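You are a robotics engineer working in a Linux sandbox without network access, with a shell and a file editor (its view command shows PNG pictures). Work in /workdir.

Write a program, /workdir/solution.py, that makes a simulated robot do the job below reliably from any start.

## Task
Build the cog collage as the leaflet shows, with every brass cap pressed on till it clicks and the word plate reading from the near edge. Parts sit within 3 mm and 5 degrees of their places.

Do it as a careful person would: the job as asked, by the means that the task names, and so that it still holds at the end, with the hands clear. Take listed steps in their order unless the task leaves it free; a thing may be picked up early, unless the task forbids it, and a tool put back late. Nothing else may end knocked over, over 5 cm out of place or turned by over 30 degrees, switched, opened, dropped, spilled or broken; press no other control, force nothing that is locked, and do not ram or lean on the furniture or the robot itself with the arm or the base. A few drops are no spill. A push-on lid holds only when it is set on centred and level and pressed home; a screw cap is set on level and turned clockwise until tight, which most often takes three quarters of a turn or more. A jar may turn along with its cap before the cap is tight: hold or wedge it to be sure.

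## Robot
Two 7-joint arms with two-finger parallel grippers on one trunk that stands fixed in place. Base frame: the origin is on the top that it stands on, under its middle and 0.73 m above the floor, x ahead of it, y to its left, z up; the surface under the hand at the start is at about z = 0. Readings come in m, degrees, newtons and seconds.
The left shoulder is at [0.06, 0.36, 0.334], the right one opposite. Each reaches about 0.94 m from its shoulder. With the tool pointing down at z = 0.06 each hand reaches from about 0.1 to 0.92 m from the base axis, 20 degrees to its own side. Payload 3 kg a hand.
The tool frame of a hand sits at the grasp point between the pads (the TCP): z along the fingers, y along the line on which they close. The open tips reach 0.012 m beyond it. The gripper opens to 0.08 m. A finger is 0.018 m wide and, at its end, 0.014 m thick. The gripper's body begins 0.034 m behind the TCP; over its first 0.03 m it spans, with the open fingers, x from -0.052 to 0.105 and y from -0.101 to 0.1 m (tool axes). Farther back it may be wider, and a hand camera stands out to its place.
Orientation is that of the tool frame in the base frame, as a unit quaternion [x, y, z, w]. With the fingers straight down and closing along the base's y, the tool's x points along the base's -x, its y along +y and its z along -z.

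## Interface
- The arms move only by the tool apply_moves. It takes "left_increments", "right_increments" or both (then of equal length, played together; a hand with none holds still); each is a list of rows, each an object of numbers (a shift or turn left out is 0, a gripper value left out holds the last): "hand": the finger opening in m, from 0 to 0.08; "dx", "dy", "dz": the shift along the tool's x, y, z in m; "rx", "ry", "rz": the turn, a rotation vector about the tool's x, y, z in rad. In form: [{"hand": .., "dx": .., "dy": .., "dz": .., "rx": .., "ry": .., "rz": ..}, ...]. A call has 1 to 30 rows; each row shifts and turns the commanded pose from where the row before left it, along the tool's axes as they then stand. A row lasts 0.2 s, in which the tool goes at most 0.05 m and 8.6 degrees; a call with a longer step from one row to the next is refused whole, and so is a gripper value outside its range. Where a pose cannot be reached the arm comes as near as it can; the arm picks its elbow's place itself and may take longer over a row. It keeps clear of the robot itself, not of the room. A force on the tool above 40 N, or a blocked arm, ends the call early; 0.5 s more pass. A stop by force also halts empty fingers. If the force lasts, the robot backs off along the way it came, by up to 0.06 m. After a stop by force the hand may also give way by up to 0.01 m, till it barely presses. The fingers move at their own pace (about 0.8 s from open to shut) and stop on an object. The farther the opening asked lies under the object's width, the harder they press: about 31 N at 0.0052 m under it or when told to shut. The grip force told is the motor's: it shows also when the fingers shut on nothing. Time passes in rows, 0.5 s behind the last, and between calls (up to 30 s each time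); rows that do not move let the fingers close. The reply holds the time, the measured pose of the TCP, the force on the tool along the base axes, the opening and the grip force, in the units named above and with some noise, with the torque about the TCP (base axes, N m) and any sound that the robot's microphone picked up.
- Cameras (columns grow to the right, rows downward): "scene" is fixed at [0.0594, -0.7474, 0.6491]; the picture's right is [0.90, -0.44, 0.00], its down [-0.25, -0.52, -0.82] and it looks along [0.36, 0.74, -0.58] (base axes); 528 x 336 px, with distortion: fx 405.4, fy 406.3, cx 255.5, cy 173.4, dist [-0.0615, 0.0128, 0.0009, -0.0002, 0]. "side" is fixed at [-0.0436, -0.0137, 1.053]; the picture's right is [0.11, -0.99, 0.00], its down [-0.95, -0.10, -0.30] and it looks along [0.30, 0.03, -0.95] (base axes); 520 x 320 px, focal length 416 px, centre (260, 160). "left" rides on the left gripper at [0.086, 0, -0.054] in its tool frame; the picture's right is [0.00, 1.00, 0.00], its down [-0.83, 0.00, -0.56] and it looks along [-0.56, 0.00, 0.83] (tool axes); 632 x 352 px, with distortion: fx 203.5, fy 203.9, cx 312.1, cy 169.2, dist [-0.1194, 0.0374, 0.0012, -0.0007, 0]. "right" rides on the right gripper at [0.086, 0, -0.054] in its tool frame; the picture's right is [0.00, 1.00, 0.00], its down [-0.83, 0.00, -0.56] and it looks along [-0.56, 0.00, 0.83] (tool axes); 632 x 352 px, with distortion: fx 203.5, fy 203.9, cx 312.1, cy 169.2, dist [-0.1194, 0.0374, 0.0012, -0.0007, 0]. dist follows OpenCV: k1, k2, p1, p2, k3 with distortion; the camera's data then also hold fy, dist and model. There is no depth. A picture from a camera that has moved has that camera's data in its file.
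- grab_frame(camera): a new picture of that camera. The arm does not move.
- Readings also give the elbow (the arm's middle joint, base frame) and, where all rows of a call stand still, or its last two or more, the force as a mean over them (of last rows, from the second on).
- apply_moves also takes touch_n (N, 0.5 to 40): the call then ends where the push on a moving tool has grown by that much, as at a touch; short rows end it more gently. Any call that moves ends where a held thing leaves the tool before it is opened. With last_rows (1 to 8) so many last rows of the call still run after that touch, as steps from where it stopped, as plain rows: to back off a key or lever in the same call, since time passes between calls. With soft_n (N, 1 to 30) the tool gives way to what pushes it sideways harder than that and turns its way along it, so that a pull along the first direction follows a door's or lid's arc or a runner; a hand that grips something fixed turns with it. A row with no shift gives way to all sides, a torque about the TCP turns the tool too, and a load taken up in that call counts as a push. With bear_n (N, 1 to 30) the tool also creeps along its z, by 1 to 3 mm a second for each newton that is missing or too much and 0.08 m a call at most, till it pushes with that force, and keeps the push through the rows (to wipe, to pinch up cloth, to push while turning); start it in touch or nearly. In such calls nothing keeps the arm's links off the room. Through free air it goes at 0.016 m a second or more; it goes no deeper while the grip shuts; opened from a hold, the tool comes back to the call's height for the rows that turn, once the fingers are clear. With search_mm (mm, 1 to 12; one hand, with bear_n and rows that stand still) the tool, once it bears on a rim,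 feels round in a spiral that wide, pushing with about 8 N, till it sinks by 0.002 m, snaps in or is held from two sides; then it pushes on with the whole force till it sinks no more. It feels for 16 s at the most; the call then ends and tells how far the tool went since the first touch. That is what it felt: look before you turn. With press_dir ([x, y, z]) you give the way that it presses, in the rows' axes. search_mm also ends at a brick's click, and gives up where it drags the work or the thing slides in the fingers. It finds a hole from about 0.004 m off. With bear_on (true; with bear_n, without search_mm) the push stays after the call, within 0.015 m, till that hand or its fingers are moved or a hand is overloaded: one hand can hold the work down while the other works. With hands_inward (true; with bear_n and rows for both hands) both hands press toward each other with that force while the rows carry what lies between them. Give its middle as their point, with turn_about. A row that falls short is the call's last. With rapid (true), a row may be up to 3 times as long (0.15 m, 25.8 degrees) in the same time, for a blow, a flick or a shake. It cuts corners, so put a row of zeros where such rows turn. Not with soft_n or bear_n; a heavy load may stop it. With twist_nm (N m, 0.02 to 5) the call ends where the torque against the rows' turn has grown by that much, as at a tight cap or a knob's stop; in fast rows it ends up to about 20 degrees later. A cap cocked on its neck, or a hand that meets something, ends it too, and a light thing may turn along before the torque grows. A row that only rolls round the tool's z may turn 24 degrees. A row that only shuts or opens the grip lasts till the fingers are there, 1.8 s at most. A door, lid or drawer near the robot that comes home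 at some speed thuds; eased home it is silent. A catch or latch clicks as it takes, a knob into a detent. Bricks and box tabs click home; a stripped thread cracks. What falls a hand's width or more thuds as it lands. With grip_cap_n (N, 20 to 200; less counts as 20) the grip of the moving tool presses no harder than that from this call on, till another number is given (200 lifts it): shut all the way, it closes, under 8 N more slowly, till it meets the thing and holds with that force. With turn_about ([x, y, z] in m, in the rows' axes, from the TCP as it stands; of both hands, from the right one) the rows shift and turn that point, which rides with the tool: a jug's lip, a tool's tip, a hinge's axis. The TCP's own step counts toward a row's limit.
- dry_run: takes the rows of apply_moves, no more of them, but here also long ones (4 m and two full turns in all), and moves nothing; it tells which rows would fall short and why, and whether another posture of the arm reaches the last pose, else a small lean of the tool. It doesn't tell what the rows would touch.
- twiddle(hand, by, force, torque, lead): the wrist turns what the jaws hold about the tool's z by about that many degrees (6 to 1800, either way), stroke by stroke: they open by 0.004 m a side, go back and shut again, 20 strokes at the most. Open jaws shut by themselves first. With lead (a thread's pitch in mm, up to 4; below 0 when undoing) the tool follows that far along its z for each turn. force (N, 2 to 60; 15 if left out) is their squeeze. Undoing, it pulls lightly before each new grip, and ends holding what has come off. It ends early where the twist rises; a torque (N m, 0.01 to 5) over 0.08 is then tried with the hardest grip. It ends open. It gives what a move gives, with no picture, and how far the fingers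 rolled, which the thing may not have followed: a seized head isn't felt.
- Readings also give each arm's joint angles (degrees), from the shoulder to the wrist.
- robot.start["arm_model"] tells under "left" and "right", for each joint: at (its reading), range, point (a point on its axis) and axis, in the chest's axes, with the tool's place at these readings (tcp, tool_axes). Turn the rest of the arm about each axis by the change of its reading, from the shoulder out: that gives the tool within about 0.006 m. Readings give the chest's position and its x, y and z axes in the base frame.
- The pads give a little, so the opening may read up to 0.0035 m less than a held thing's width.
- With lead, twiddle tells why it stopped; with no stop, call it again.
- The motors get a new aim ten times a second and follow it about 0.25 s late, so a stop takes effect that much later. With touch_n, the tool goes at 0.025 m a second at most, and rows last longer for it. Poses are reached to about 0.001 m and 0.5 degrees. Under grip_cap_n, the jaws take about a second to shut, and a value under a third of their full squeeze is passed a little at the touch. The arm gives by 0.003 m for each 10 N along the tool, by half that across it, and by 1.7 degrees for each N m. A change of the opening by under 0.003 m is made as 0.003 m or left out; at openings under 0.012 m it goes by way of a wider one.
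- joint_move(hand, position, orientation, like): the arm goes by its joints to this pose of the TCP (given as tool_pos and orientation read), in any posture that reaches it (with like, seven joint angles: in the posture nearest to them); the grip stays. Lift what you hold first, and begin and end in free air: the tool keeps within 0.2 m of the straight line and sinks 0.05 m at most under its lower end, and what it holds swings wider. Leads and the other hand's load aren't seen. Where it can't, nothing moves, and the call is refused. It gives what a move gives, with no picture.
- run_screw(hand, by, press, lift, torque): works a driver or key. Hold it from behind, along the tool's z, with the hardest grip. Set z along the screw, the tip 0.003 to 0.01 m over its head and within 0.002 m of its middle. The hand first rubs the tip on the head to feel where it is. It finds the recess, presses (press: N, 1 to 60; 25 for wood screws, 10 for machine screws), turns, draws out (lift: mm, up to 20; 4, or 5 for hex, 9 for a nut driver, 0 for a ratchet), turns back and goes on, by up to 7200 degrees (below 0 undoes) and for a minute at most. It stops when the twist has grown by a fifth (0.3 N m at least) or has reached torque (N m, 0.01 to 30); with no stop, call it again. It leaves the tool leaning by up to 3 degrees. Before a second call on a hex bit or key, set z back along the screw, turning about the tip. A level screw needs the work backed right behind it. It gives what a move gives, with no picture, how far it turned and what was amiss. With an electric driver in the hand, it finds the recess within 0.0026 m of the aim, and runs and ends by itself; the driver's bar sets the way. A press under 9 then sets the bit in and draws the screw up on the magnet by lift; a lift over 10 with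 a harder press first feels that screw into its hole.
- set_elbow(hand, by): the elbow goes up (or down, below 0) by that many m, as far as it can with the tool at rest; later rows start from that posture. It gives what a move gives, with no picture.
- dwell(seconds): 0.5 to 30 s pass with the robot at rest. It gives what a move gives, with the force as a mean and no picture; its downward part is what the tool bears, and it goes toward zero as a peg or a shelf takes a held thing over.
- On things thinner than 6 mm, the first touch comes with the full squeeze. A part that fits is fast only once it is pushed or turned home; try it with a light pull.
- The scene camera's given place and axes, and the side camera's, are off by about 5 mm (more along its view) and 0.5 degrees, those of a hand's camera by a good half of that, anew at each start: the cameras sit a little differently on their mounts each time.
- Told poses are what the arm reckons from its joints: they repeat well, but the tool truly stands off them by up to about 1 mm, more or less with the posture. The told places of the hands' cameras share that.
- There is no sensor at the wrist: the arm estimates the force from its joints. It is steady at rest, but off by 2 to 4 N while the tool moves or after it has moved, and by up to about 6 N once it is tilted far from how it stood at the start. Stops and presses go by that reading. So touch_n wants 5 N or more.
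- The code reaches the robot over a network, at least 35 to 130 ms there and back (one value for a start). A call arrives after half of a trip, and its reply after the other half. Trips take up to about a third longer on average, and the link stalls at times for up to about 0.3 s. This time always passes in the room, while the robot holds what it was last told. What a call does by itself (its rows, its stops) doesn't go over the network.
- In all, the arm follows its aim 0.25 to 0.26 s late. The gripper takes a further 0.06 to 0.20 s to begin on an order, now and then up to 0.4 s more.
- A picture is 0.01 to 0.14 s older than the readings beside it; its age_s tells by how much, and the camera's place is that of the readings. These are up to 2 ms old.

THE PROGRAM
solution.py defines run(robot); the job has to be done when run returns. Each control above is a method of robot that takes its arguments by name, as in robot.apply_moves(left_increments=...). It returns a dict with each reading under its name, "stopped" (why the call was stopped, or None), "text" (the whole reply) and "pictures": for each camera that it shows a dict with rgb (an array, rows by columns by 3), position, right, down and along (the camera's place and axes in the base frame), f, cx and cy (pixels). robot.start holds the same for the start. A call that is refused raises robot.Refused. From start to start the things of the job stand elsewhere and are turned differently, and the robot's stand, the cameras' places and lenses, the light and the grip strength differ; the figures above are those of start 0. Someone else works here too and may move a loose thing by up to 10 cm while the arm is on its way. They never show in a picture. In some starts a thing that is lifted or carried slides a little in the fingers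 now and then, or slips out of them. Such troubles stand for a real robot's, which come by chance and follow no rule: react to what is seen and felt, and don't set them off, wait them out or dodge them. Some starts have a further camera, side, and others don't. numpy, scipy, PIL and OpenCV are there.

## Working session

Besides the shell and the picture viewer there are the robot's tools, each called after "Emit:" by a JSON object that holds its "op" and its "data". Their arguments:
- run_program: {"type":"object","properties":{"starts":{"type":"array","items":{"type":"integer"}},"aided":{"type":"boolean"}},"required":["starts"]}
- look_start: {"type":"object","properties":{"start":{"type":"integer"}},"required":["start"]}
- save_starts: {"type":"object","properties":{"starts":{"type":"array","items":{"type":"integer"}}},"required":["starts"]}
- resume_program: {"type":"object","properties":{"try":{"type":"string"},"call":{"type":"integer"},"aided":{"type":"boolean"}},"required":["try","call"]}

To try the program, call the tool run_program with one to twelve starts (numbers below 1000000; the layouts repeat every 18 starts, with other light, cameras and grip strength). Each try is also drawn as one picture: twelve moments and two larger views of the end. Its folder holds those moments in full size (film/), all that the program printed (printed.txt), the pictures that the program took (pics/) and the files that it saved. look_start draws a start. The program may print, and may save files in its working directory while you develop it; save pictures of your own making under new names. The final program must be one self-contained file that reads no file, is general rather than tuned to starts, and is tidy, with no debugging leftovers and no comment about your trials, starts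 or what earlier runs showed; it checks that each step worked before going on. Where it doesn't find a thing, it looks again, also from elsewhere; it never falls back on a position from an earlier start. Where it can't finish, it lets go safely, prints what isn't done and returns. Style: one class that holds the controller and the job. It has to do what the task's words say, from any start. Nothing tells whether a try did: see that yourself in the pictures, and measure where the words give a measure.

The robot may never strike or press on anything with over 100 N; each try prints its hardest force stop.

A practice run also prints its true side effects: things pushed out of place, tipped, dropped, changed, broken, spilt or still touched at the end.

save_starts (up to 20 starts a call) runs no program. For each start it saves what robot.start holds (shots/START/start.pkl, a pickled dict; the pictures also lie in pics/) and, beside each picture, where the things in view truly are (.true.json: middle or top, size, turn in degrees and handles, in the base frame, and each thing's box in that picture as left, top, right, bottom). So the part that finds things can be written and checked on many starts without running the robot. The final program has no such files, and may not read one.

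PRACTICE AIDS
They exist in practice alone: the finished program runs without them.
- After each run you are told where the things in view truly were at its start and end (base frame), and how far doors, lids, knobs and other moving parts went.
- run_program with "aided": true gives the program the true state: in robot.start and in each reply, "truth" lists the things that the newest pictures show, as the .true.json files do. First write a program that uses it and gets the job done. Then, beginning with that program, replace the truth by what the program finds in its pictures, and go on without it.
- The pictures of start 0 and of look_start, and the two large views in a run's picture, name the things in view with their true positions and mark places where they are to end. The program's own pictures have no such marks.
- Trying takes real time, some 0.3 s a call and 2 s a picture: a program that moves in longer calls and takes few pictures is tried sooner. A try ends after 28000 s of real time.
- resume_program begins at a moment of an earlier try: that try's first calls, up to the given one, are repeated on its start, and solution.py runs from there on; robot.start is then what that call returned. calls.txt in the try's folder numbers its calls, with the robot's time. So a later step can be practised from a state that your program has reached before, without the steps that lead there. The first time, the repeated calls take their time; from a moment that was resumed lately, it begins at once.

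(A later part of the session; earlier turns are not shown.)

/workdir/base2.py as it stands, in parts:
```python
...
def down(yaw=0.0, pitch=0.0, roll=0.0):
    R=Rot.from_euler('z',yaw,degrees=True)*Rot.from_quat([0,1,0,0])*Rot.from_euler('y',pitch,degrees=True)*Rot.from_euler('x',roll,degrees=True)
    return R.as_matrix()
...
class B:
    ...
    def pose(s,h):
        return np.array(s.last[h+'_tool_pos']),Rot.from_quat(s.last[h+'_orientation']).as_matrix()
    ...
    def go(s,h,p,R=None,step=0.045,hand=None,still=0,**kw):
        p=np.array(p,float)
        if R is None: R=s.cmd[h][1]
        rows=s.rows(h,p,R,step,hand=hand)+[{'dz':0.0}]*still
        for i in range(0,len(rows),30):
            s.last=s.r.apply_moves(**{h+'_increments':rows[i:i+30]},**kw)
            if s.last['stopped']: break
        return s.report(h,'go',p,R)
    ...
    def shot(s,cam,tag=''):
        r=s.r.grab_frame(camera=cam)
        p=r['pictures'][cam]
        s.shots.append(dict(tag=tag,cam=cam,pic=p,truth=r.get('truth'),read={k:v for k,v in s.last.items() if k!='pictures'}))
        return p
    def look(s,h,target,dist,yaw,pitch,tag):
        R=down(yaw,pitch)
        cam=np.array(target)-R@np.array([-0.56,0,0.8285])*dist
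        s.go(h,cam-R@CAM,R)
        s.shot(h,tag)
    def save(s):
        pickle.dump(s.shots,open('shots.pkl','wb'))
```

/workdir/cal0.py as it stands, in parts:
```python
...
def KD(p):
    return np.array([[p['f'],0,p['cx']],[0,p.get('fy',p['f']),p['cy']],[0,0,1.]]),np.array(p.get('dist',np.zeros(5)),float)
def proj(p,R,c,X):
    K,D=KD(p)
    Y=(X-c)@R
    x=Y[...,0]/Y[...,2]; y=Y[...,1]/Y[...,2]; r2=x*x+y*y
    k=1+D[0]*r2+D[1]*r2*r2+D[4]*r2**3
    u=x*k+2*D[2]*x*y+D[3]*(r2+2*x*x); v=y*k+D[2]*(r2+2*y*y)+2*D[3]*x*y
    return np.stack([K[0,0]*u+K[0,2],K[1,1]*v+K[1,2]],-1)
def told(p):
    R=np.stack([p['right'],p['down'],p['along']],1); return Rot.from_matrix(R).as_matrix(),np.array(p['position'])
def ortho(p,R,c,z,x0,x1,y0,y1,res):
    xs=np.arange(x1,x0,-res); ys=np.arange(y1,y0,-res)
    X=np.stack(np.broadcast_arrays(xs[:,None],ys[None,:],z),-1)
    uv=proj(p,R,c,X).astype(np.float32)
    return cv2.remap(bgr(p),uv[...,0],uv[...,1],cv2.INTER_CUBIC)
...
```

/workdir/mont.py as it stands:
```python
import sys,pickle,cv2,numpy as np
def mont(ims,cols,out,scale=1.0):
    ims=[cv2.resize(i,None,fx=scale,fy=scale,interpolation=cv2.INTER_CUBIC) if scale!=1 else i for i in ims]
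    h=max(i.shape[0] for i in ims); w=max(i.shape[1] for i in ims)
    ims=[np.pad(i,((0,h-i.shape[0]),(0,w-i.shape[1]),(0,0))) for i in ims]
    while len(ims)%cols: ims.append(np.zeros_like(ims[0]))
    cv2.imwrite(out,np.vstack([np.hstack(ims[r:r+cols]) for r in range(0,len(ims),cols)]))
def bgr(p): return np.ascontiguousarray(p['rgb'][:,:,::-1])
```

```bash
cd /workdir; cut -c1-520 runs/004_start0/printed.txt
```

```text
left go [0.45 0.45 0.3 ] err [ 0.8 -0.6  0. ] rot 0.2  F [0.4, 0.1, -0.6] o 0.0801 J [  3 -24 -16 148  -8  56  -7] t 3.2 
right go [ 0.4 -0.2  0.3] err [ 0.1 -0.3  0. ] rot 0.4  F [0.5, -1.2, -0.9] o 0.0801 J [  6 -30  19 152  11  57  16] t 4.4 
right go [0.3  0.1  0.15] err [-0.1  0.   0.4] rot 0.3  F [0.3, -0.1, 0.0] o 0.0801 J [ 26  15  36 133 -15  36  13] t 6.8 
DRY right [0.215, 0.237, 0.015] {'stopped': None, 'text': 'every row is in reach', 'every row is in reach': '', 'pictures': {}}
DRY right [0.215, 0.237, 0.015] {'stopped': None, 'text': 'every row is in reach', 'every row is in reach': '', 'pictures': {}}
DRY right [0.215, 0.237, 0.015] {'stopped': None, 'text': 'every row is in reach', 'every row is in reach': '', 'pictures': {}}
DRY right [0.156, 0.279, 0.015] {'stopped': None, 'text': "right hand would fall short: row 7 (row 7: the arm would meet the robot's body; short by 0.038 m and 18.0 degrees; no clear posture reaches the last pose from here)", 'right hand would fall short': "row 7 (row 7: the arm would meet the robot's body; short by 0.038 m and 18.0 degrees; no clear posture reaches the last pose from here)", 'pictures': {}}
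DRY right [0.156, 0.279, 0.015] {'stopped': None, 'text': "right hand would fall short: row 7 (row 7: the arm would meet the robot's body; short by 0.021 m and 10.0 degrees; no clear posture reaches the last pose from here; it does with the tool turned by [0.0, 30.0, 0.0] degrees about the base axes)", 'right hand would fall short': "row 7 (row 7: the arm would meet the robot's body; short by 0.021 m and 10.0 degrees; no clear posture reaches the last pose from here; it does with the tool turned by [0.0, 30.0, 0.0]
DRY right [0.156, 0.279, 0.015] {'stopped': None, 'text': "right hand would fall short: row 4 (row 4: the arm would meet the robot's body; short by 0.018 m and 5.0 degrees; no clear posture reaches the last pose from here; it does with the tool turned by [0.0, 15.0, 4.0] degrees about the base axes)", 'right hand would fall short': "row 4 (row 4: the arm would meet the robot's body; short by 0.018 m and 5.0 degrees; no clear posture reaches the last pose from here; it does with the tool turned by [0.0, 15.0, 4.0] d
DRY right [0.172, 0.376, 0.015] {'stopped': None, 'text': "right hand would fall short: row 6, 7 (row 6: the arm would meet the robot's body; short by 0.042 m and 15.0 degrees; no clear posture reaches the last pose from here)", 'right hand would fall short': "row 6, 7 (row 6: the arm would meet the robot's body; short by 0.042 m and 15.0 degrees; no clear posture reaches the last pose from here)", 'pictures': {}}
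DRY right [0.172, 0.376, 0.015] {'stopped': None, 'text': "right hand would fall short: row 6, 7 (row 6: the arm would meet the robot's body; short by 0.015 m and 5.0 degrees; no clear posture reaches the last pose from here)", 'right hand would fall short': "row 6, 7 (row 6: the arm would meet the robot's body; short by 0.015 m and 5.0 degrees; no clear posture reaches the last pose from here)", 'pictures': {}}
DRY right [0.172, 0.376, 0.015] {'stopped': None, 'text': "right hand would fall short: row 4 (row 4: the arm would meet the robot's body; short by 0.081 m and 19.0 degrees; no clear posture reaches the last pose from here)", 'right hand would fall short': "row 4 (row 4: the arm would meet the robot's body; short by 0.081 m and 19.0 degrees; no clear posture reaches the last pose from here)", 'pictures': {}}
DRY right [0.171, 0.456, 0.015] {'stopped': None, 'text': "right hand would fall short: row 5, 6, 7 (row 5: the arm would meet the robot's body; short by 0.012 m and 4.0 degrees; no clear posture reaches the last pose from here)", 'right hand would fall short': "row 5, 6, 7 (row 5: the arm would meet the robot's body; short by 0.012 m and 4.0 degrees; no clear posture reaches the last pose from here)", 'pictures': {}}
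DRY right [0.171, 0.456, 0.015] {'stopped': None, 'text': 'right hand would fall short: row 7 (row 7: the arm is stretched; short by 0.038 m and 12.0 degrees; no clear posture reaches the last pose from here)', 'right hand would fall short': 'row 7 (row 7: the arm is stretched; short by 0.038 m and 12.0 degrees; no clear posture reaches the last pose from here)', 'pictures': {}}
DRY right [0.171, 0.456, 0.015] {'stopped': None, 'text': "right hand would fall short: row 3, 4, 5 (row 3: the arm would meet the robot's body; short by 0.018 m and 3.0 degrees; no clear posture reaches the last pose from here)", 'right hand would fall short': "row 3, 4, 5 (row 3: the arm would meet the robot's body; short by 0.018 m and 3.0 degrees; no clear posture reaches the last pose from here)", 'pictures': {}}
DRY right [0.254, 0.433, 0.015] {'stopped': None, 'text': 'right hand would fall short: row 7 (row 7: the arm would meet the other arm; short by 0.021 m and 7.0 degrees; no clear posture reaches the last pose from here)', 'right hand would fall short': 'row 7 (row 7: the arm would meet the other arm; short by 0.021 m and 7.0 degrees; no clear posture reaches the last pose from here)', 'pictures': {}}
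DRY right [0.254, 0.433, 0.015] {'stopped': None, 'text': 'right hand would fall short: row 7 (row 7: the arm is stretched; short by 0.035 m and 11.0 degrees; no clear posture reaches the last pose from here)', 'right hand would fall short': 'row 7 (row 7: the arm is stretched; short by 0.035 m and 11.0 degrees; no clear posture reaches the last pose from here)', 'pictures': {}}
DRY right [0.254, 0.433, 0.015] {'stopped': None, 'text': 'every row is in reach', 'every row is in reach': '', 'pictures': {}}
right go [ 0.4 -0.3  0.3] err [-0.5 -0.1  0.3] rot 0.4  F [-0.3, 0.3, 0.2] o 0.0801 J [ -1 -35  11 157   8  59   4] t 11.4 
left go [0.35 0.35 0.15] err [-0.1 -0.9  0. ] rot 0.2  F [2.0, 1.1, -0.3] o 0.0801 J [ 34 -29 -43 174 -36  34  26] t 14.3 
DRY left [0.215, 0.237, 0.015] {'stopped': None, 'text': "left hand would fall short: row 1, 2, 3, 4, 5, 6, 7, 8 (row 1: the arm would meet the robot's body; short by 0.006 m and 4.0 degrees; another posture of the arm reaches the last pose)", 'left hand would fall short': "row 1, 2, 3, 4, 5, 6, 7, 8 (row 1: the arm would meet the robot's body; short by 0.006 m and 4.0 degrees; another posture of the arm reaches the last pose)", 'pictures': {}}
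DRY left [0.215, 0.237, 0.015] {'stopped': None, 'text': "left hand would fall short: row 1, 2, 3, 4, 5, 6, 7, 8 (row 1: the arm would meet the robot's body; short by 0.007 m and 4.0 degrees; another posture of the arm reaches the last pose)", 'left hand would fall short': "row 1, 2, 3, 4, 5, 6, 7, 8 (row 1: the arm would meet the robot's body; short by 0.007 m and 4.0 degrees; another posture of the arm reaches the last pose)", 'pictures': {}}
DRY left [0.156, 0.279, 0.015] {'stopped': None, 'text': "left hand would fall short: row 1, 2, 3, 4, 5, 6, 7 (row 1: the arm would meet the robot's body; short by 0.018 m and 11.0 degrees; no clear posture reaches the last pose from here)", 'left hand would fall short': "row 1, 2, 3, 4, 5, 6, 7 (row 1: the arm would meet the robot's body; short by 0.018 m and 11.0 degrees; no clear posture reaches the last pose from here)", 'pictures': {}}
DRY left [0.156, 0.279, 0.015] {'stopped': None, 'text': "left hand would fall short: row 1, 2, 3, 4, 5, 6, 7 (row 1: the arm would meet the robot's body; short by 0.019 m and 11.0 degrees; no clear posture reaches the last pose from here; it does with the tool turned by [10.0, 11.0, 0.0] degrees about the base axes)", 'left hand would fall short': "row 1, 2, 3, 4, 5, 6, 7 (row 1: the arm would meet the robot's body; short by 0.019 m and 11.0 degrees; no clear posture reaches the last pose from here; it does with t
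DRY left [0.172, 0.376, 0.015] {'stopped': None, 'text': "left hand would fall short: row 1, 2, 3, 4, 5, 6, 7, 8, 9 (row 1: the arm would meet the robot's body; short by 0.009 m and 7.0 degrees; no clear posture reaches the last pose from here)", 'left hand would fall short': "row 1, 2, 3, 4, 5, 6, 7, 8, 9 (row 1: the arm would meet the robot's body; short by 0.009 m and 7.0 degrees; no clear posture reaches the last pose from here)", 'pictures': {}}
DRY left [0.172, 0.376, 0.015] {'stopped': None, 'text': "left hand would fall short: row 1, 2, 3, 4, 5, 6, 7, 8, 9 (row 1: the arm would meet the robot's body; short by 0.009 m and 7.0 degrees; no clear posture reaches the last pose from here; it does with the tool turned by [-22.0, 19.0, 7.0] degrees about the base axes)", 'left hand would fall short': "row 1, 2, 3, 4, 5, 6, 7, 8, 9 (row 1: the arm would meet the robot's body; short by 0.009 m and 7.0 degrees; no clear posture reaches the last pose from here; it 
DRY left [0.171, 0.456, 0.015] {'stopped': None, 'text': "left hand would fall short: row 1, 2, 3, 4, 5, 6, 7, 8 (row 1: the arm would meet the robot's body; short by 0.014 m and 8.0 degrees; no clear posture reaches the last pose from here; it does with the tool turned by [-15.0, 1.0, 0.0] degrees about the base axes)", 'left hand would fall short': "row 1, 2, 3, 4, 5, 6, 7, 8 (row 1: the arm would meet the robot's body; short by 0.014 m and 8.0 degrees; no clear posture reaches the last pose from here; it does wi
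DRY left [0.171, 0.456, 0.015] {'stopped': None, 'text': "left hand would fall short: row 1, 2, 3, 4, 5, 6, 7, 8 (row 1: the arm would meet the robot's body; short by 0.016 m and 9.0 degrees; another posture of the arm reaches the last pose)", 'left hand would fall short': "row 1, 2, 3, 4, 5, 6, 7, 8 (row 1: the arm would meet the robot's body; short by 0.016 m and 9.0 degrees; another posture of the arm reaches the last pose)", 'pictures': {}}
DRY left [0.254, 0.433, 0.015] {'stopped': None, 'text': "left hand would fall short: row 2, 3, 4, 5, 6, 7, 8, 9 (row 2: the arm would meet the robot's body; short by 0.018 m and 16.0 degrees; another posture of the arm reaches the last pose)", 'left hand would fall short': "row 2, 3, 4, 5, 6, 7, 8, 9 (row 2: the arm would meet the robot's body; short by 0.018 m and 16.0 degrees; another posture of the arm reaches the last pose)", 'pictures': {}}
DRY left [0.254, 0.433, 0.015] {'stopped': None, 'text': "left hand would fall short: row 2, 3, 4, 5, 6, 7, 8, 9 (row 2: the arm would meet the robot's body; short by 0.02 m and 18.0 degrees; another posture of the arm reaches the last pose)", 'left hand would fall short': "row 2, 3, 4, 5, 6, 7, 8, 9 (row 2: the arm would meet the robot's body; short by 0.02 m and 18.0 degrees; another posture of the arm reaches the last pose)", 'pictures': {}}
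plan [-82.  30.  50. 159. 136. -29.  54.] [-68.  26.  32. 135. 162. -33.  20.]
left jm [0.2618 0.5345 0.1   ] err [ 0.1  0.  -0.1] rot 0.3  F [-1.1, 0.0, -1.2] o 0.0801 J [  18  -14  -65  166  -20   42 -166] t 21.2 
left go [0.171 0.456 0.05 ] err [48.8 43.1 27.4] rot 0.3  F [0.7, -1.2, -1.5] o 0.0801 J [  20  -21  -76  174  -40   40 -154] t 22.6 ["left hand out of reach, approached as far as the arm can: row 2 (row 2: the arm would meet the robot's body; short by 0.027 m and 0.0 degrees)"]
DRY left [0.171, 0.456, 0.015] {'stopped': None, 'text': "left hand would fall short: row 1 (row 1: the arm would meet the robot's body; short by 0.089 m and 0.0 degrees; another posture of the arm reaches the last pose)", 'left hand would fall short': "row 1 (row 1: the arm would meet the robot's body; short by 0.089 m and 0.0 degrees; another posture of the arm reaches the last pose)", 'pictures': {}}
left go [0.2618 0.5345 0.1   ] err [ 0.6 -0.3  0.4] rot 0.4  F [-0.8, -1.0, -2.0] o 0.0801 J [  28  -21  -78  165  -31   46 -157] t 24.2 
left jm [0.38 0.36 0.15] err [-0.2  0.3  0.1] rot 0.2  F [1.4, 0.8, -0.3] o 0.0801 J [-15 -19  19 170  12  28  -8] t 28.5 
plan [ 125.  -32. -120.  167.  125.  -28.   69.] [ 136.  -25. -139.  142.  158.  -33.   25.]
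left jm [0.2908 0.393  0.1   ] err [-0.3  0.2  0.3] rot 0.2  F [-0.2, 0.0, -1.3] o 0.0801 J [  22  -14  -35  172  -13   40 -171] t 33.2 
left go [0.172 0.376 0.05 ] err [95.4 13.1 40.5] rot 0.1  F [0.0, 0.2, -0.4] o 0.0801 J [  49  -28  -74  174  -44   47 -150] t 35.3 ["left hand out of reach, approached as far as the arm can: row 1 (row 1: the arm would meet the robot's body; short by 0.018 m and 0.0 degrees)"]
DRY left [0.172, 0.376, 0.015] {'stopped': None, 'text': "left hand would fall short: row 1, 2 (row 1: the arm would meet the robot's body; short by 0.061 m and 0.0 degrees; no clear posture reaches the last pose from here; it does with the tool turned by [-23.0, 18.0, 7.0] degrees about the base axes)", 'left hand would fall short': "row 1, 2 (row 1: the arm would meet the robot's body; short by 0.061 m and 0.0 degrees; no clear posture reaches the last pose from here; it does with the tool turned by [-23.0, 18.0,
left go [0.2908 0.393  0.1   ] err [ 0.  -0.1 -0.4] rot 0.1  F [0.3, -0.4, -0.7] o 0.0801 J [  53  -28  -75  170  -41   48 -152] t 36.8 
left jm [0.38 0.36 0.15] err [ 0.1 -0.5  0. ] rot 0.3  F [0.2, 0.5, 0.7] o 0.0801 J [-16 -18  20 170  14  28  -9] t 41.0 
plan [  64.   24.  -31.  160. -154.  -22.  -33.] [  65.   24.  -29.  139. -164.  -33.  -17.]
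REFUSED left [0.24771498 0.20161549 0.1       ] it found no way there; nothing moved
left jm [0.38 0.36 0.15] err [ 0.  -0.4  0. ] rot 0.3  F [0.1, 0.3, 0.8] o 0.0801 J [-16 -18  20 170  14  28  -9] t 42.1 
```

```bash
cd /workdir; cat > exp4.py <<'E'
SH={'left':np.array([0.06,0.36]),'right':np.array([0.06,-0.36])}
PARK={'left':([0.40,0.62,0.32],35),'right':([0.40,-0.62,0.32],-35)}
def run(robot):
    b=B(robot)
    for h in SH:
        p=b.pose(h)[0]; b.go(h,[p[0],p[1],0.36],down()); b.go(h,PARK[h][0],down(PARK[h][1]))
    things=robot.start['truth']
    T=[0.31,0.0,0.02]
    for h,sg in (('right',1),('left',-1)):
        b.go(h,[0.42,-0.2*sg,0.25],down(0))
        for yaw,pitch,d in [(0,34,0.2),(0,0,0.2),(60,0,0.2),(120,0,0.2),(170,0,0.2),(100,25,0.16),(30,0,0.15),(-40,0,0.2)]:
            b.look(h,T,d,yaw*sg,pitch,'board')
        b.go(h,[0.35,0,0.15],down(sg*30))
        for t in things:
            p=np.array(t['centre']); r={k:np.linalg.norm(p[:2]-SH[k]) for k in SH}
            near=min(r,key=r.get); far=max(r,key=r.get)
            use=near if r[near]>0.31 else far if r[far]<0.77 and r[near]>0.19 else None
            if use!=h: continue
            d=p[:2]-SH[h]; yaw=np.degrees(np.arctan2(d[1],d[0])) if h==far else 0
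            if h==far: yaw=sg*130
            b.go(h,[0.40,0,0.13],down(sg*50)) if h==far else b.go(h,[0.42,p[1],0.13],down(sg*20))
            b.go(h,[p[0],p[1],0.12],down(yaw)); b.shot(h,t['name'])
            b.go(h,[p[0],p[1],p[2]+0.035],down(yaw)); b.shot(h,t['name'])
            b.go(h,[p[0],p[1],0.12],down(yaw))
            if h==far: b.go(h,[0.40,0,0.13],down(sg*50))
        b.go(h,[0.42,-0.3*sg,0.25],down(0)); b.go(h,PARK[h][0],down(PARK[h][1]))
    b.save()
E
cat kin.py base2.py exp4.py > solution.py
```

```text
(no output)
```

Emit:
{"op": "run_program", "data": {"starts": [8,7], "aided": true}}

```text
start 8: the program ran to its end; ended at 141 s after 115 calls; force stops 0; side effects: none; picture: runs/005_start8/film.png
truly, at the start (base frame, m): brown cog middle [0.39, -0.228, 0.018], turned 161.0 degrees; black cog middle [0.15, 0.235, 0.018], turned -5.0 degrees; blue cog middle [0.345, 0.34, 0.018], turned -56.0 degrees; teal cog middle [0.16, -0.136, 0.018], turned -160.0 degrees; short cog spacer middle [0.48, 0.286, 0.005], turned 92.0 degrees; gold cog middle [0.375, 0.248, 0.018], turned 96.0 degrees; short cog spacer middle [0.404, -0.071, 0.016], turned -52.0 degrees; red cog middle [0.253, -0.295, 0.018], turned -154.0 degrees; tall cog spacer middle [0.256, -0.214, 0.021], turned 93.0 degrees; black word plate middle [0.411, 0.079, 0.016], turned -50.0 degrees; brass post cap middle [0.191, 0.381, 0.018], turned -57.0 degrees; brass post cap middle [0.202, 0.306, 0.018], turned 82.0 degrees; brass post cap middle [0.294, 0.449, 0.007], turned -120.0 degrees; brass post cap middle [0.315, -0.25, 0.018], turned 35.0 degrees; brass post cap middle [0.354, -0.396, 0.007], turned -6.0 degrees; brass post cap middle [0.415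, -0.377, 0.007], turned 78.0 degrees
truly, at the end (base frame, m): brown cog middle [0.39, -0.228, 0.018], turned 161.0 degrees; blue cog middle [0.345, 0.34, 0.018], turned -56.0 degrees; teal cog middle [0.16, -0.136, 0.018], turned -160.0 degrees; short cog spacer middle [0.48, 0.286, 0.005], turned 92.0 degrees; gold cog middle [0.375, 0.248, 0.018], turned 96.0 degrees; short cog spacer middle [0.404, -0.071, 0.016], turned -52.0 degrees; red cog middle [0.253, -0.295, 0.018], turned -154.0 degrees; tall cog spacer middle [0.256, -0.214, 0.021], turned 93.0 degrees; black word plate middle [0.411, 0.079, 0.016], turned -50.0 degrees; brass post cap middle [0.191, 0.381, 0.018], turned -57.0 degrees; brass post cap middle [0.202, 0.306, 0.018], turned 82.0 degrees; brass post cap middle [0.294, 0.449, 0.007], turned -120.0 degrees; brass post cap middle [0.315, -0.25, 0.018], turned 35.0 degrees; brass post cap middle [0.354, -0.396, 0.007], turned -6.0 degrees; brass post cap middle [0.415, -0.377, 0.007], turned 78.0 degrees; teal t-shirt middle [0.107, -0.638, 0.022], its own corners (two of the hem, then the upper outer ends) [[0.056, -0.645, 0.005], [0.075, -0.636, 0.002], [0.145, -0.695, 0.001], [0.023, -0.56, 0.001]], the middle of its top edge [0.155, -0.594, 0.002], 23% lying open
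2 -0.7] rot 0.4  F [-0.1, 0.0, 0.8] o 0.0801 J [ 61  39  14  95 -12  48 -49] t 109.4 
left go [ 0.253 -0.295  0.053] err [ 0.6  0.3 -0.1] rot 0.1  F [0.6, 0.7, 1.4] o 0.0801 J [ 63  46  12  94 -13  41 -49] t 110.5 
left go [ 0.253 -0.295  0.12 ] err [-0.3 -0.4 -1.5] rot 0.2  F [0.8, 0.3, -0.2] o 0.0801 J [ 62  39  14  95 -12  47 -49] t 112.3 
left go [0.4  0.   0.13] err [ 0.2  0.1 -0.8] rot 0.4  F [-1.2, -0.7, 0.6] o 0.0801 J [ 51  11  -4 139   2  30  -5] t 114.8 
left go [0.4  0.   0.13] err [ 0.2 -0.1 -0.9] rot 0.2  F [-1.3, -0.5, 0.7] o 0.0801 J [ 51  12  -4 139   2  30  -5] t 115.6 
left go [ 0.256 -0.214  0.12 ] err [ 0.2 -0.6  0. ] rot 0.2  F [0.3, 1.1, 0.3] o 0.0801 J [ 58  28  13 114 -10  39 -53] t 118.2 
left go [ 0.256 -0.214  0.056] err [-0.3 -0.1  0.2] rot 0.2  F [-0.9, -0.3, 0.2] o 0.0801 J [ 60  35  11 114 -12  32 -50] t 119.2 
left go [ 0.256 -0.214  0.12 ] err [-0.2  0.7 -0.5] rot 0.2  F [0.0, 0.2, 1.4] o 0.0801 J [ 58  28  14 115 -10  39 -52] t 120.3 
left go [0.4  0.   0.13] err [ 0.3  0.3 -1.2] rot 0.3  F [-0.1, -1.4, 1.8] o 0.0801 J [ 49  12  -2 139   1  30  -4] t 122.9 
left go [0.42  0.079 0.13 ] err [ 0.1 -0.2 -0.4] rot 0.4  F [-0.2, 0.8, 0.8] o 0.0801 J [ 46   7  -8 146   2  28  17] t 124.2 
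left go [0.411 0.079 0.12 ] err [-0.7 -0.3 -0.8] rot 0.3  F [0.5, 0.2, 1.0] o 0.0801 J [ 48   7  -9 147   2  26  38] t 125.4 
left go [0.411 0.079 0.051] err [ 0.1  0.  -0.7] rot 0.3  F [0.9, 0.4, 0.1] o 0.0801 J [ 50  19  -9 146  11  16  31] t 126.4 
left go [0.411 0.079 0.12 ] err [-0.4  0.6 -0.5] rot 0.2  F [0.7, -0.6, 0.5] o 0.0801 J [ 53   7 -14 147   4  26  36] t 127.5 
left go [0.4  0.   0.13] err [ 0.3 -0.1 -1.1] rot 0.4  F [0.1, 0.2, 0.8] o 0.0801 J [ 51  12  -4 138   1  30  -5] t 129.4 
left go [ 0.315 -0.25   0.12 ] err [-0.1 -0.1 -1.1] rot 0.4  F [1.3, 0.5, 0.5] o 0.0801 J [ 56  36  12 101 -10  44 -56] t 132.2 
left go [ 0.315 -0.25   0.053] err [ 0.6  0.2 -0.6] rot 0.3  F [1.2, 0.4, 0.9] o 0.0801 J [ 57  43  11 100 -12  39 -55] t 133.2 
left go [ 0.315 -0.25   0.12 ] err [ 0.   0.2 -0.3] rot 0.2  F [-0.4, -0.3, -0.6] o 0.0801 J [ 55  36  13 101 -11  44 -56] t 134.3 
left go [0.4  0.   0.13] err [-0.2  0.2 -0.5] rot 0.4  F [0.0, -0.1, 0.9] o 0.0801 J [ 50  11  -4 139   2  30  -4] t 136.8 
left go [0.42 0.3  0.25] err [-0.3  0.  -0.7] rot 0.2  F [1.1, -1.7, 1.1] o 0.0801 J [ 28 -27 -19 158 -11  48  18] t 139.1 
left go [0.4  0.62 0.32] err [-0.9 -0.3 -0.7] rot 0.3  F [-0.3, 0.0, 0.3] o 0.0801 J [  5 -26 -40 141 -19  61  13] t 141.3

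start 7: the program ran to its end; ended at 144 s after 125 calls; force stops 0; side effects: none; picture: runs/005_start7/film.png
truly, at the start (base frame, m): brown cog middle [0.41, -0.225, 0.018], turned -90.0 degrees; black cog middle [0.217, 0.178, 0.018], turned 169.0 degrees; blue cog middle [0.412, 0.265, 0.018], turned 106.0 degrees; teal cog middle [0.187, -0.189, 0.016], turned 28.0 degrees; short cog spacer middle [0.489, -0.077, 0.016], turned -146.0 degrees; gold cog middle [0.439, 0.173, 0.018], turned -98.0 degrees; short cog spacer middle [0.387, 0.141, 0.016], turned 123.0 degrees; red cog middle [0.325, -0.35, 0.018], turned 141.0 degrees; tall cog spacer middle [0.493, -0.324, 0.021], turned 130.0 degrees; black word plate middle [0.455, 0.06, 0.016], turned -86.0 degrees; brass post cap middle [0.197, 0.36, 0.018], turned -137.0 degrees; brass post cap middle [0.187, 0.289, 0.007], turned 90.0 degrees; brass post cap middle [0.354, 0.356, 0.018], turned -26.0 degrees; brass post cap middle [0.416, -0.288, 0.018], turned 77.0 degrees; brass post cap middle [0.41, -0.37, 0.018], turned -90.0 degrees; brass post cap middle [0.482, -0.27, 0.018], turned -143.0 degrees
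truly, at the end (base frame, m): brown cog middle [0.41, -0.225, 0.018], turned -90.0 degrees; black cog middle [0.217, 0.178, 0.018], turned 169.0 degrees; blue cog middle [0.412, 0.265, 0.018], turned 106.0 degrees; teal cog middle [0.187, -0.189, 0.016], turned 28.0 degrees; short cog spacer middle [0.489, -0.077, 0.016], turned -146.0 degrees; gold cog middle [0.439, 0.173, 0.018], turned -98.0 degrees; short cog spacer middle [0.387, 0.141, 0.016], turned 123.0 degrees; red cog middle [0.325, -0.35, 0.018], turned 141.0 degrees; tall cog spacer middle [0.493, -0.324, 0.021], turned 130.0 degrees; black word plate middle [0.455, 0.06, 0.016], turned -86.0 degrees; brass post cap middle [0.197, 0.36, 0.018], turned -137.0 degrees; brass post cap middle [0.187, 0.289, 0.007], turned 90.0 degrees; brass post cap middle [0.354, 0.356, 0.018], turned -26.0 degrees; brass post cap middle [0.416, -0.288, 0.018], turned 77.0 degrees; brass post cap middle [0.41, -0.37, 0.018], turned -90.0 degrees; brass post cap middle [0.482, -0.27, 0.018], turned -143.0 degrees
.   0.13] err [ 0.3 -0.1 -0.7] rot 0.5  F [-1.4, -0.6, 0.6] o 0.08 J [ 42  12   4 138  -1  30  -2] t 114.7 
left go [0.42  0.173 0.13 ] err [ 0.1  0.1 -0.7] rot 0.3  F [-1.5, -1.3, 0.8] o 0.08 J [ 32   0  -5 155   0  25   7] t 116.3 
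left go [0.439 0.173 0.12 ] err [ 0.2  0.1 -1.2] rot 0.3  F [-1.0, -0.5, 2.1] o 0.08 J [ 32   4  -6 152   1  24  26] t 117.5 
left go [0.439 0.173 0.053] err [ 0.2 -0.1 -1.2] rot 0.3  F [-1.5, -1.2, 0.7] o 0.08 J [ 34  16  -6 150   8  14  20] t 118.6 
left go [0.439 0.173 0.12 ] err [ 0.3  0.1 -0.4] rot 0.2  F [-1.0, -1.3, 0.7] o 0.08 J [ 36   4  -9 152   2  24  25] t 119.8 
left go [0.42  0.141 0.13 ] err [ 0.2  0.2 -1.1] rot 0.2  F [-0.6, -0.1, -0.2] o 0.08 J [ 37   2  -6 152   0  26  11] t 121.0 
left go [0.387 0.141 0.12 ] err [ 0.5  0.  -0.7] rot 0.2  F [-1.8, -0.1, -0.4] o 0.08 J [ 39   0  -5 158   0  22  34] t 122.2 
left go [0.387 0.141 0.051] err [ 0.3  0.4 -0.2] rot 0.3  F [-0.5, -0.2, 0.6] o 0.08 J [ 37  14  -3 156   4  10  31] t 123.4 
left go [0.387 0.141 0.12 ] err [ 0.5  0.  -0.3] rot 0.3  F [-0.8, -1.6, -0.6] o 0.08 J [ 39   0  -5 158   0  22  34] t 124.5 
left go [0.4  0.   0.13] err [ 0.6 -0.3 -1.1] rot 0.3  F [-1.7, 0.5, 0.9] o 0.08 J [ 42  12   5 138  -2  30  -2] t 126.6 
left go [ 0.325 -0.35   0.12 ] err [ 0.7 -0.4 -0.7] rot 0.5  F [-1.7, -0.2, 0.7] o 0.08 J [ 58  55  18  68 -17  60 -53] t 129.2 
left go [ 0.325 -0.35   0.053] err [ 0.7 -0.4 -0.5] rot 0.3  F [-1.1, -0.3, 0.9] o 0.08 J [ 58  61  17  67 -18  55 -52] t 130.4 
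left go [ 0.325 -0.35   0.12 ] err [ 0.8  0.  -1. ] rot 0.3  F [-1.2, -1.2, 0.8] o 0.08 J [ 57  54  18  69 -17  60 -52] t 131.5 
left go [0.4  0.   0.13] err [ 0.6  0.4 -0.9] rot 0.3  F [-1.4, -0.5, 0.4] o 0.08 J [ 42  12   4 138  -1  30  -3] t 134.3 
left go [0.42 0.06 0.13] err [ 0.   0.4 -1.2] rot 0.6  F [-2.0, -0.8, 0.5] o 0.08 J [ 41   8  -1 144   1  28  19] t 135.7 
left go [0.455 0.06  0.12 ] err [ 0.4  0.5 -1.4] rot 0.4  F [-1.0, -0.5, 1.9] o 0.08 J [ 41  13  -4 138   2  29  36] t 137.0 
left go [0.455 0.06  0.051] err [ 0.1 -0.4 -0.8] rot 0.3  F [-0.7, -0.2, -0.1] o 0.08 J [ 42  24  -4 137   5  20  33] t 138.1 
left go [0.455 0.06  0.12 ] err [ 0.6  0.2 -0.5] rot 0.2  F [-2.2, -1.7, -0.9] o 0.08 J [ 43  13  -6 138   3  29  35] t 139.2 
left go [0.42 0.3  0.25] err [-0.3  0.2 -0.8] rot 0.3  F [-2.4, -1.0, 0.4] o 0.08 J [ 28 -27 -19 158 -11  48  18] t 141.3 
left go [0.4  0.62 0.32] err [ 0.1  0.  -0.7] rot 0.2  F [-1.7, -1.1, 0.3] o 0.08 J [  4 -26 -39 141 -18  61  12] t 143.7
```

```bash
cd /workdir; ls runs; grep -h "\['\|\[\"" runs/00[56]_*/printed.txt | cut -c1-250 | head
```

```text
002_start0
003_start0
004_start0
005_start7
005_start8
```

```bash
cd /workdir; python3 - <<'E'
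from cal0 import *
ims=[]
for run in ['005_start8','005_start7']:
    S=pickle.load(open(f'runs/{run}/shots.pkl','rb'))
    k=0
    for s in S:
        p=s['pic']; R,c=told(p); r=s['read']; h=s['cam']
        Q=Rot.from_quat(r[h+'_orientation']).as_matrix()
        if s['tag']=='board' and run[-1]=='8': print(h,np.round(1000*Q.T@(c-r[h+'_tool_pos']),1), np.round((Q.T@R)[:,2],4),p['age_s'])
        if s['tag']!='board':
            k+=1
            if k%2==0: ims.append(bgr(p)[::-1,::-1][110:250,235:405])
mont(ims,6,'v/a.png',1.9)
E
```

```text
right [ 86.2   0.6 -55.2] [-5.620e-01  8.000e-04  8.271e-01] 0.036
right [ 85.7   0.7 -54.8] [-5.632e-01 -7.000e-04  8.263e-01] 0.05
right [ 85.6   0.  -54.8] [-0.5632 -0.001   0.8263] 0.044
right [ 86.2  -0.4 -54.9] [-5.606e-01 -1.000e-04  8.281e-01] 0.038
right [ 86.5  -0.6 -54.9] [-0.5609 -0.001   0.8279] 0.041
right [ 86.1  -0.5 -54.7] [-5.622e-01 -3.000e-04  8.270e-01] 0.037
right [ 85.4   0.3 -54.8] [-0.5621 -0.0009  0.8271] 0.02
right [ 86.4   0.7 -55. ] [-5.626e-01  5.000e-04  8.267e-01] 0.024
left [ 86.7  -0.2 -52.8] [-0.5637 -0.0017  0.826 ] 0.036
left [ 87.   -0.3 -53.6] [-5.611e-01 -6.000e-04  8.278e-01] 0.037
left [ 86.4  -1.1 -53.3] [-5.621e-01  4.000e-04  8.271e-01] 0.041
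left [ 85.6  -0.8 -53.2] [-0.5626  0.001   0.8267] 0.042
left [ 85.1  -0.4 -53.4] [-5.609e-01  2.000e-04  8.279e-01] 0.045
left [ 85.2  -0.9 -53.3] [-0.5633  0.0017  0.8262] 0.041
left [ 86.8  -0.7 -53.4] [-0.5632 -0.0009  0.8263] 0.037
left [ 87.1   0.5 -53.6] [-0.5623 -0.0027  0.8269] 0.032
```

View /workdir/v/a.png

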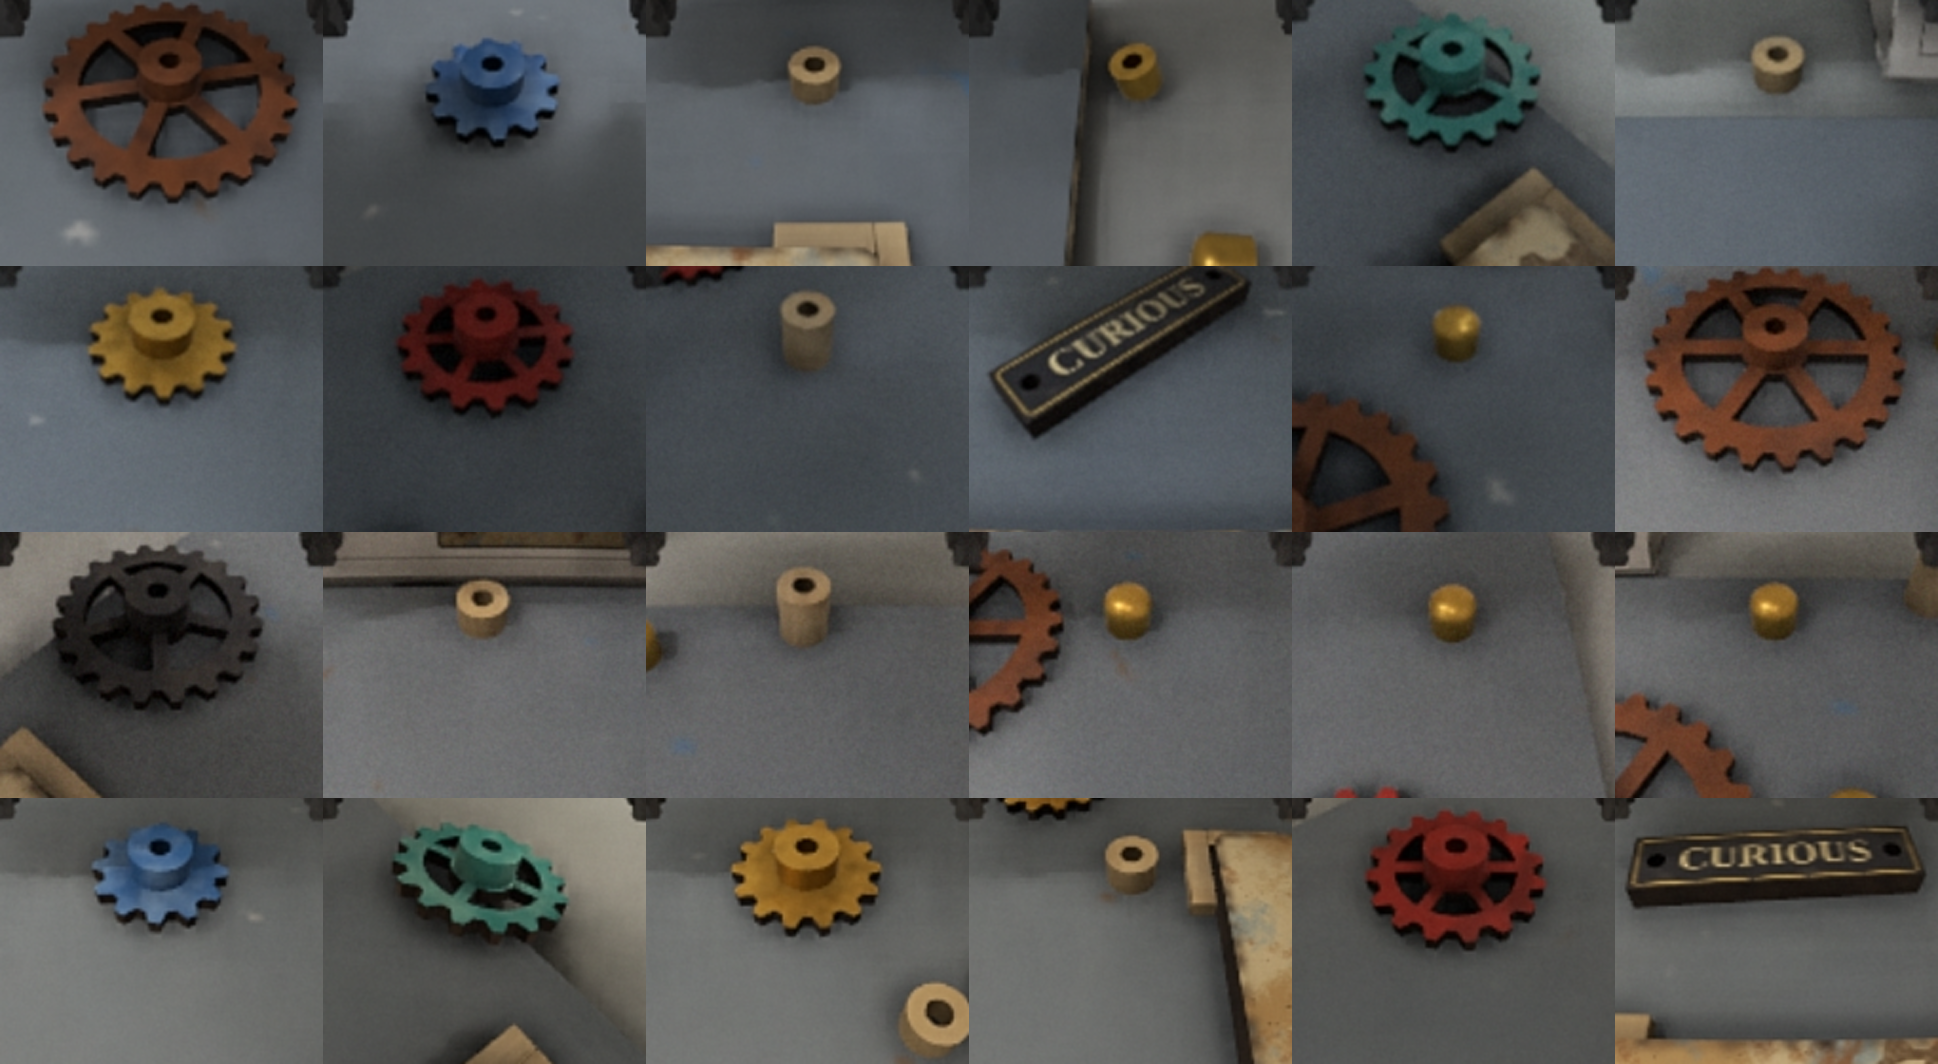

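```bash
cd /workdir; cat > cal1.py <<'E'
from cal0 import *
from kin import Arm
import sys
def rays(p,uv):
    K,D=KD(p)
    n=cv2.undistortPointsIter(uv.reshape(-1,1,2).astype(np.float64),K,D,None,None,(3,30,1e-9)).reshape(-1,2)
    return np.hstack([n,np.ones((len(n),1))])
RES=0.0005
def tracks(pics,poses,z,box):
    x0,x1,y0,y1=box
    O=[]
    for p,(R,c) in zip(pics,poses):
        o=ortho(p,R,c,z,x0,x1,y0,y1,RES).astype(np.float32)
        g=np.log(o+10); g=g[...,0]*0.5+g[...,1]*0.5
        g=cv2.GaussianBlur(g,(0,0),1.5)-cv2.GaussianBlur(g,(0,0),10)
        O.append(np.clip(128+g*300,0,255).astype(np.uint8))
    pts=np.stack(np.meshgrid(np.arange(20,O[0].shape[1]-20,18),np.arange(20,O[0].shape[0]-20,18)),-1).reshape(-1,1,2).astype(np.float32)
    obs=[]
    for k,(p,(R,c)) in enumerate(zip(pics,poses)):
        q,st,_=cv2.calcOpticalFlowPyrLK(O[0],O[k],pts,None,winSize=(25,25),maxLevel=2)
        q=q.reshape(-1,2); ok=st.ravel()>0
        ncc=np.array([np.corrcoef(cv2.getRectSubPix(O[0],(25,25),tuple(map(float,a))).ravel(),cv2.getRectSubPix(O[k],(25,25),tuple(map(float,b))).ravel())[0,1] if o else 0 for a,b,o in zip(pts.reshape(-1,2),q,ok)])
        X=np.stack([x1-q[:,1]*RES,y1-q[:,0]*RES,np.full(len(q),z)],1)
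        obs.append((rays(p,proj(p,R,c,X)),ncc>0.93))
    return obs
def solve(base,obs,z,free=False):
    n=len(base); W=np.array([o[1] for o in obs],float); W[:,W.sum(0)<3]=0
    def poses(v):
        out=[]
        for k,(R,c) in enumerate(base):
            R2=R@Rot.from_rotvec(v[:3]).as_matrix(); c2=c+R@v[3:6]
            if free: R2=Rot.from_rotvec(v[7+6*k:10+6*k]).as_matrix()@R2; c2=c2+v[10+6*k:13+6*k]
            out.append((R2,c2))
        return out
    def res(v):
        X=[]
        for (R,c),(r,_) in zip(poses(v),obs):
            d=r@R.T; X.append(c[:2]+d[:,:2]*((v[6]-c[2])/d[:,2:]))
        X=np.array(X); m=(X*W[...,None]).sum(0)/np.maximum(W.sum(0),1)[:,None]
        e=((X-m)[W>0]).ravel()/0.0002
        return np.concatenate([e,(v[7:].reshape(-1,6)/np.array([0.001]*3+[0.0003]*3)).ravel()])
    v=np.zeros(7+(6*n if free else 0)); v[6]=z
    r=least_squares(res,v,loss='soft_l1',x_scale=1e-3)
    return r.x,poses(r.x),np.median(np.abs(r.fun))*0.2*1.48,W.sum(1)
if __name__=='__main__':
  np.set_printoptions(suppress=True,linewidth=200,precision=2)
  for run,st,box in [('005_start8',8,(0.19,0.35,-0.11,0.13)),('005_start7',7,(0.225,0.39,-0.12,0.12))]:
    S=pickle.load(open(f'runs/{run}/shots.pkl','rb'))
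    for h in ('right','left'):
        V=[s for s in S if s['tag']=='board' and s['cam']==h]; pics=[s['pic'] for s in V]
        base=[told(p) for p in pics]; z=0.023; P=base
        for it in range(2):
            obs=tracks(pics,P,z,box); v,P,e,n=solve(base,obs,z); z=v[6]
        print(run,h,'camtold',np.degrees(v[:3]),v[3:7]*1000,'rms',round(e,3),n)
        v2,P2,e,n=solve(base,obs,z,True); print('   free',np.degrees(v2[:3]),v2[3:7]*1000,'rms',round(e,3),'corr sd',np.degrees(v2[7:].reshape(-1,6)[:,:3].std(0)),v2[7:].reshape(-1,6)[:,3:].std(0)*1000)
        Rc=np.array([[0,-0.8268,-0.5625],[1,0,0],[0,-0.5625,0.8268]])
        b2=[(R,np.array(s['read'][h+'_tool_pos'])+R@Rc.T@np.array([0.086,0,-0.054])) for (R,c),s in zip(base,V)]
        v,_,e,n=solve(b2,obs,z); print('   tcp ',np.degrees(v[:3]),v[3:7]*1000,'rms',round(e,3))
        pickle.dump((pics,P2,v2[6]),open(f'cal_{st}_{h}.pkl','wb'))
E
python3 cal1.py 2>&1 | grep -v -i warn
```

```text
  c /= stddev[:, None]
  c /= stddev[None, :]
005_start8 right camtold [-0.28  0.44  0.26] [ 1.8   1.09 -1.97 23.43] rms 0.151 [323. 260. 250. 235. 198. 272. 208. 245.]
   free [-0.22  0.48  0.18] [  0.32  -1.06 195.75  19.9 ] rms 0.003 corr sd [0. 0. 0.] [ 7.58  4.78 17.06]
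   tcp  [-0.22  0.43  0.29] [ 1.89  1.16 -1.17 22.74] rms 0.162
005_start8 left camtold [-0.08  0.01 -0.25] [ 0.75 -1.96 -3.68 21.99] rms 0.175 [295. 246. 235. 211. 189. 249. 196. 230.]
   free [-0.03 -0.03 -0.15] [  0.34  -0.97 184.38  20.06] rms 0.01 corr sd [0. 0. 0.] [ 7.43  4.38 16.33]
   tcp  [ 0.02 -0.05 -0.15] [ 0.87 -1.72 -2.49 22.73] rms 0.172
005_start7 right camtold [-0.36  0.27 -0.65] [-0.87  1.02 -1.6  23.97] rms 0.245 [303. 253. 240. 233. 230. 271. 229. 259.]
   free [-0.22 -0.04 -0.09] [ -0.1   -1.28 187.75  19.12] rms 0.008 corr sd [0.   0.   0.01] [ 7.61  4.34 16.19]
   tcp  [-0.27  0.08 -0.29] [-0.33  0.76 -0.44 22.55] rms 0.189
005_start7 left camtold [-0.15  0.17 -0.46] [-0.09 -1.72 -0.94 21.95] rms 0.157 [340. 287. 290. 277. 276. 314. 272. 289.]
   free [-0.1  -0.14 -0.02] [  0.3   -1.92 186.47  16.81] rms 0.008 corr sd [0.01 0.   0.01] [ 7.72  4.39 16.14]
   tcp  [-0.06  0.11 -0.36] [ 0.07 -1.61 -1.34 22.71] rms 0.143
```

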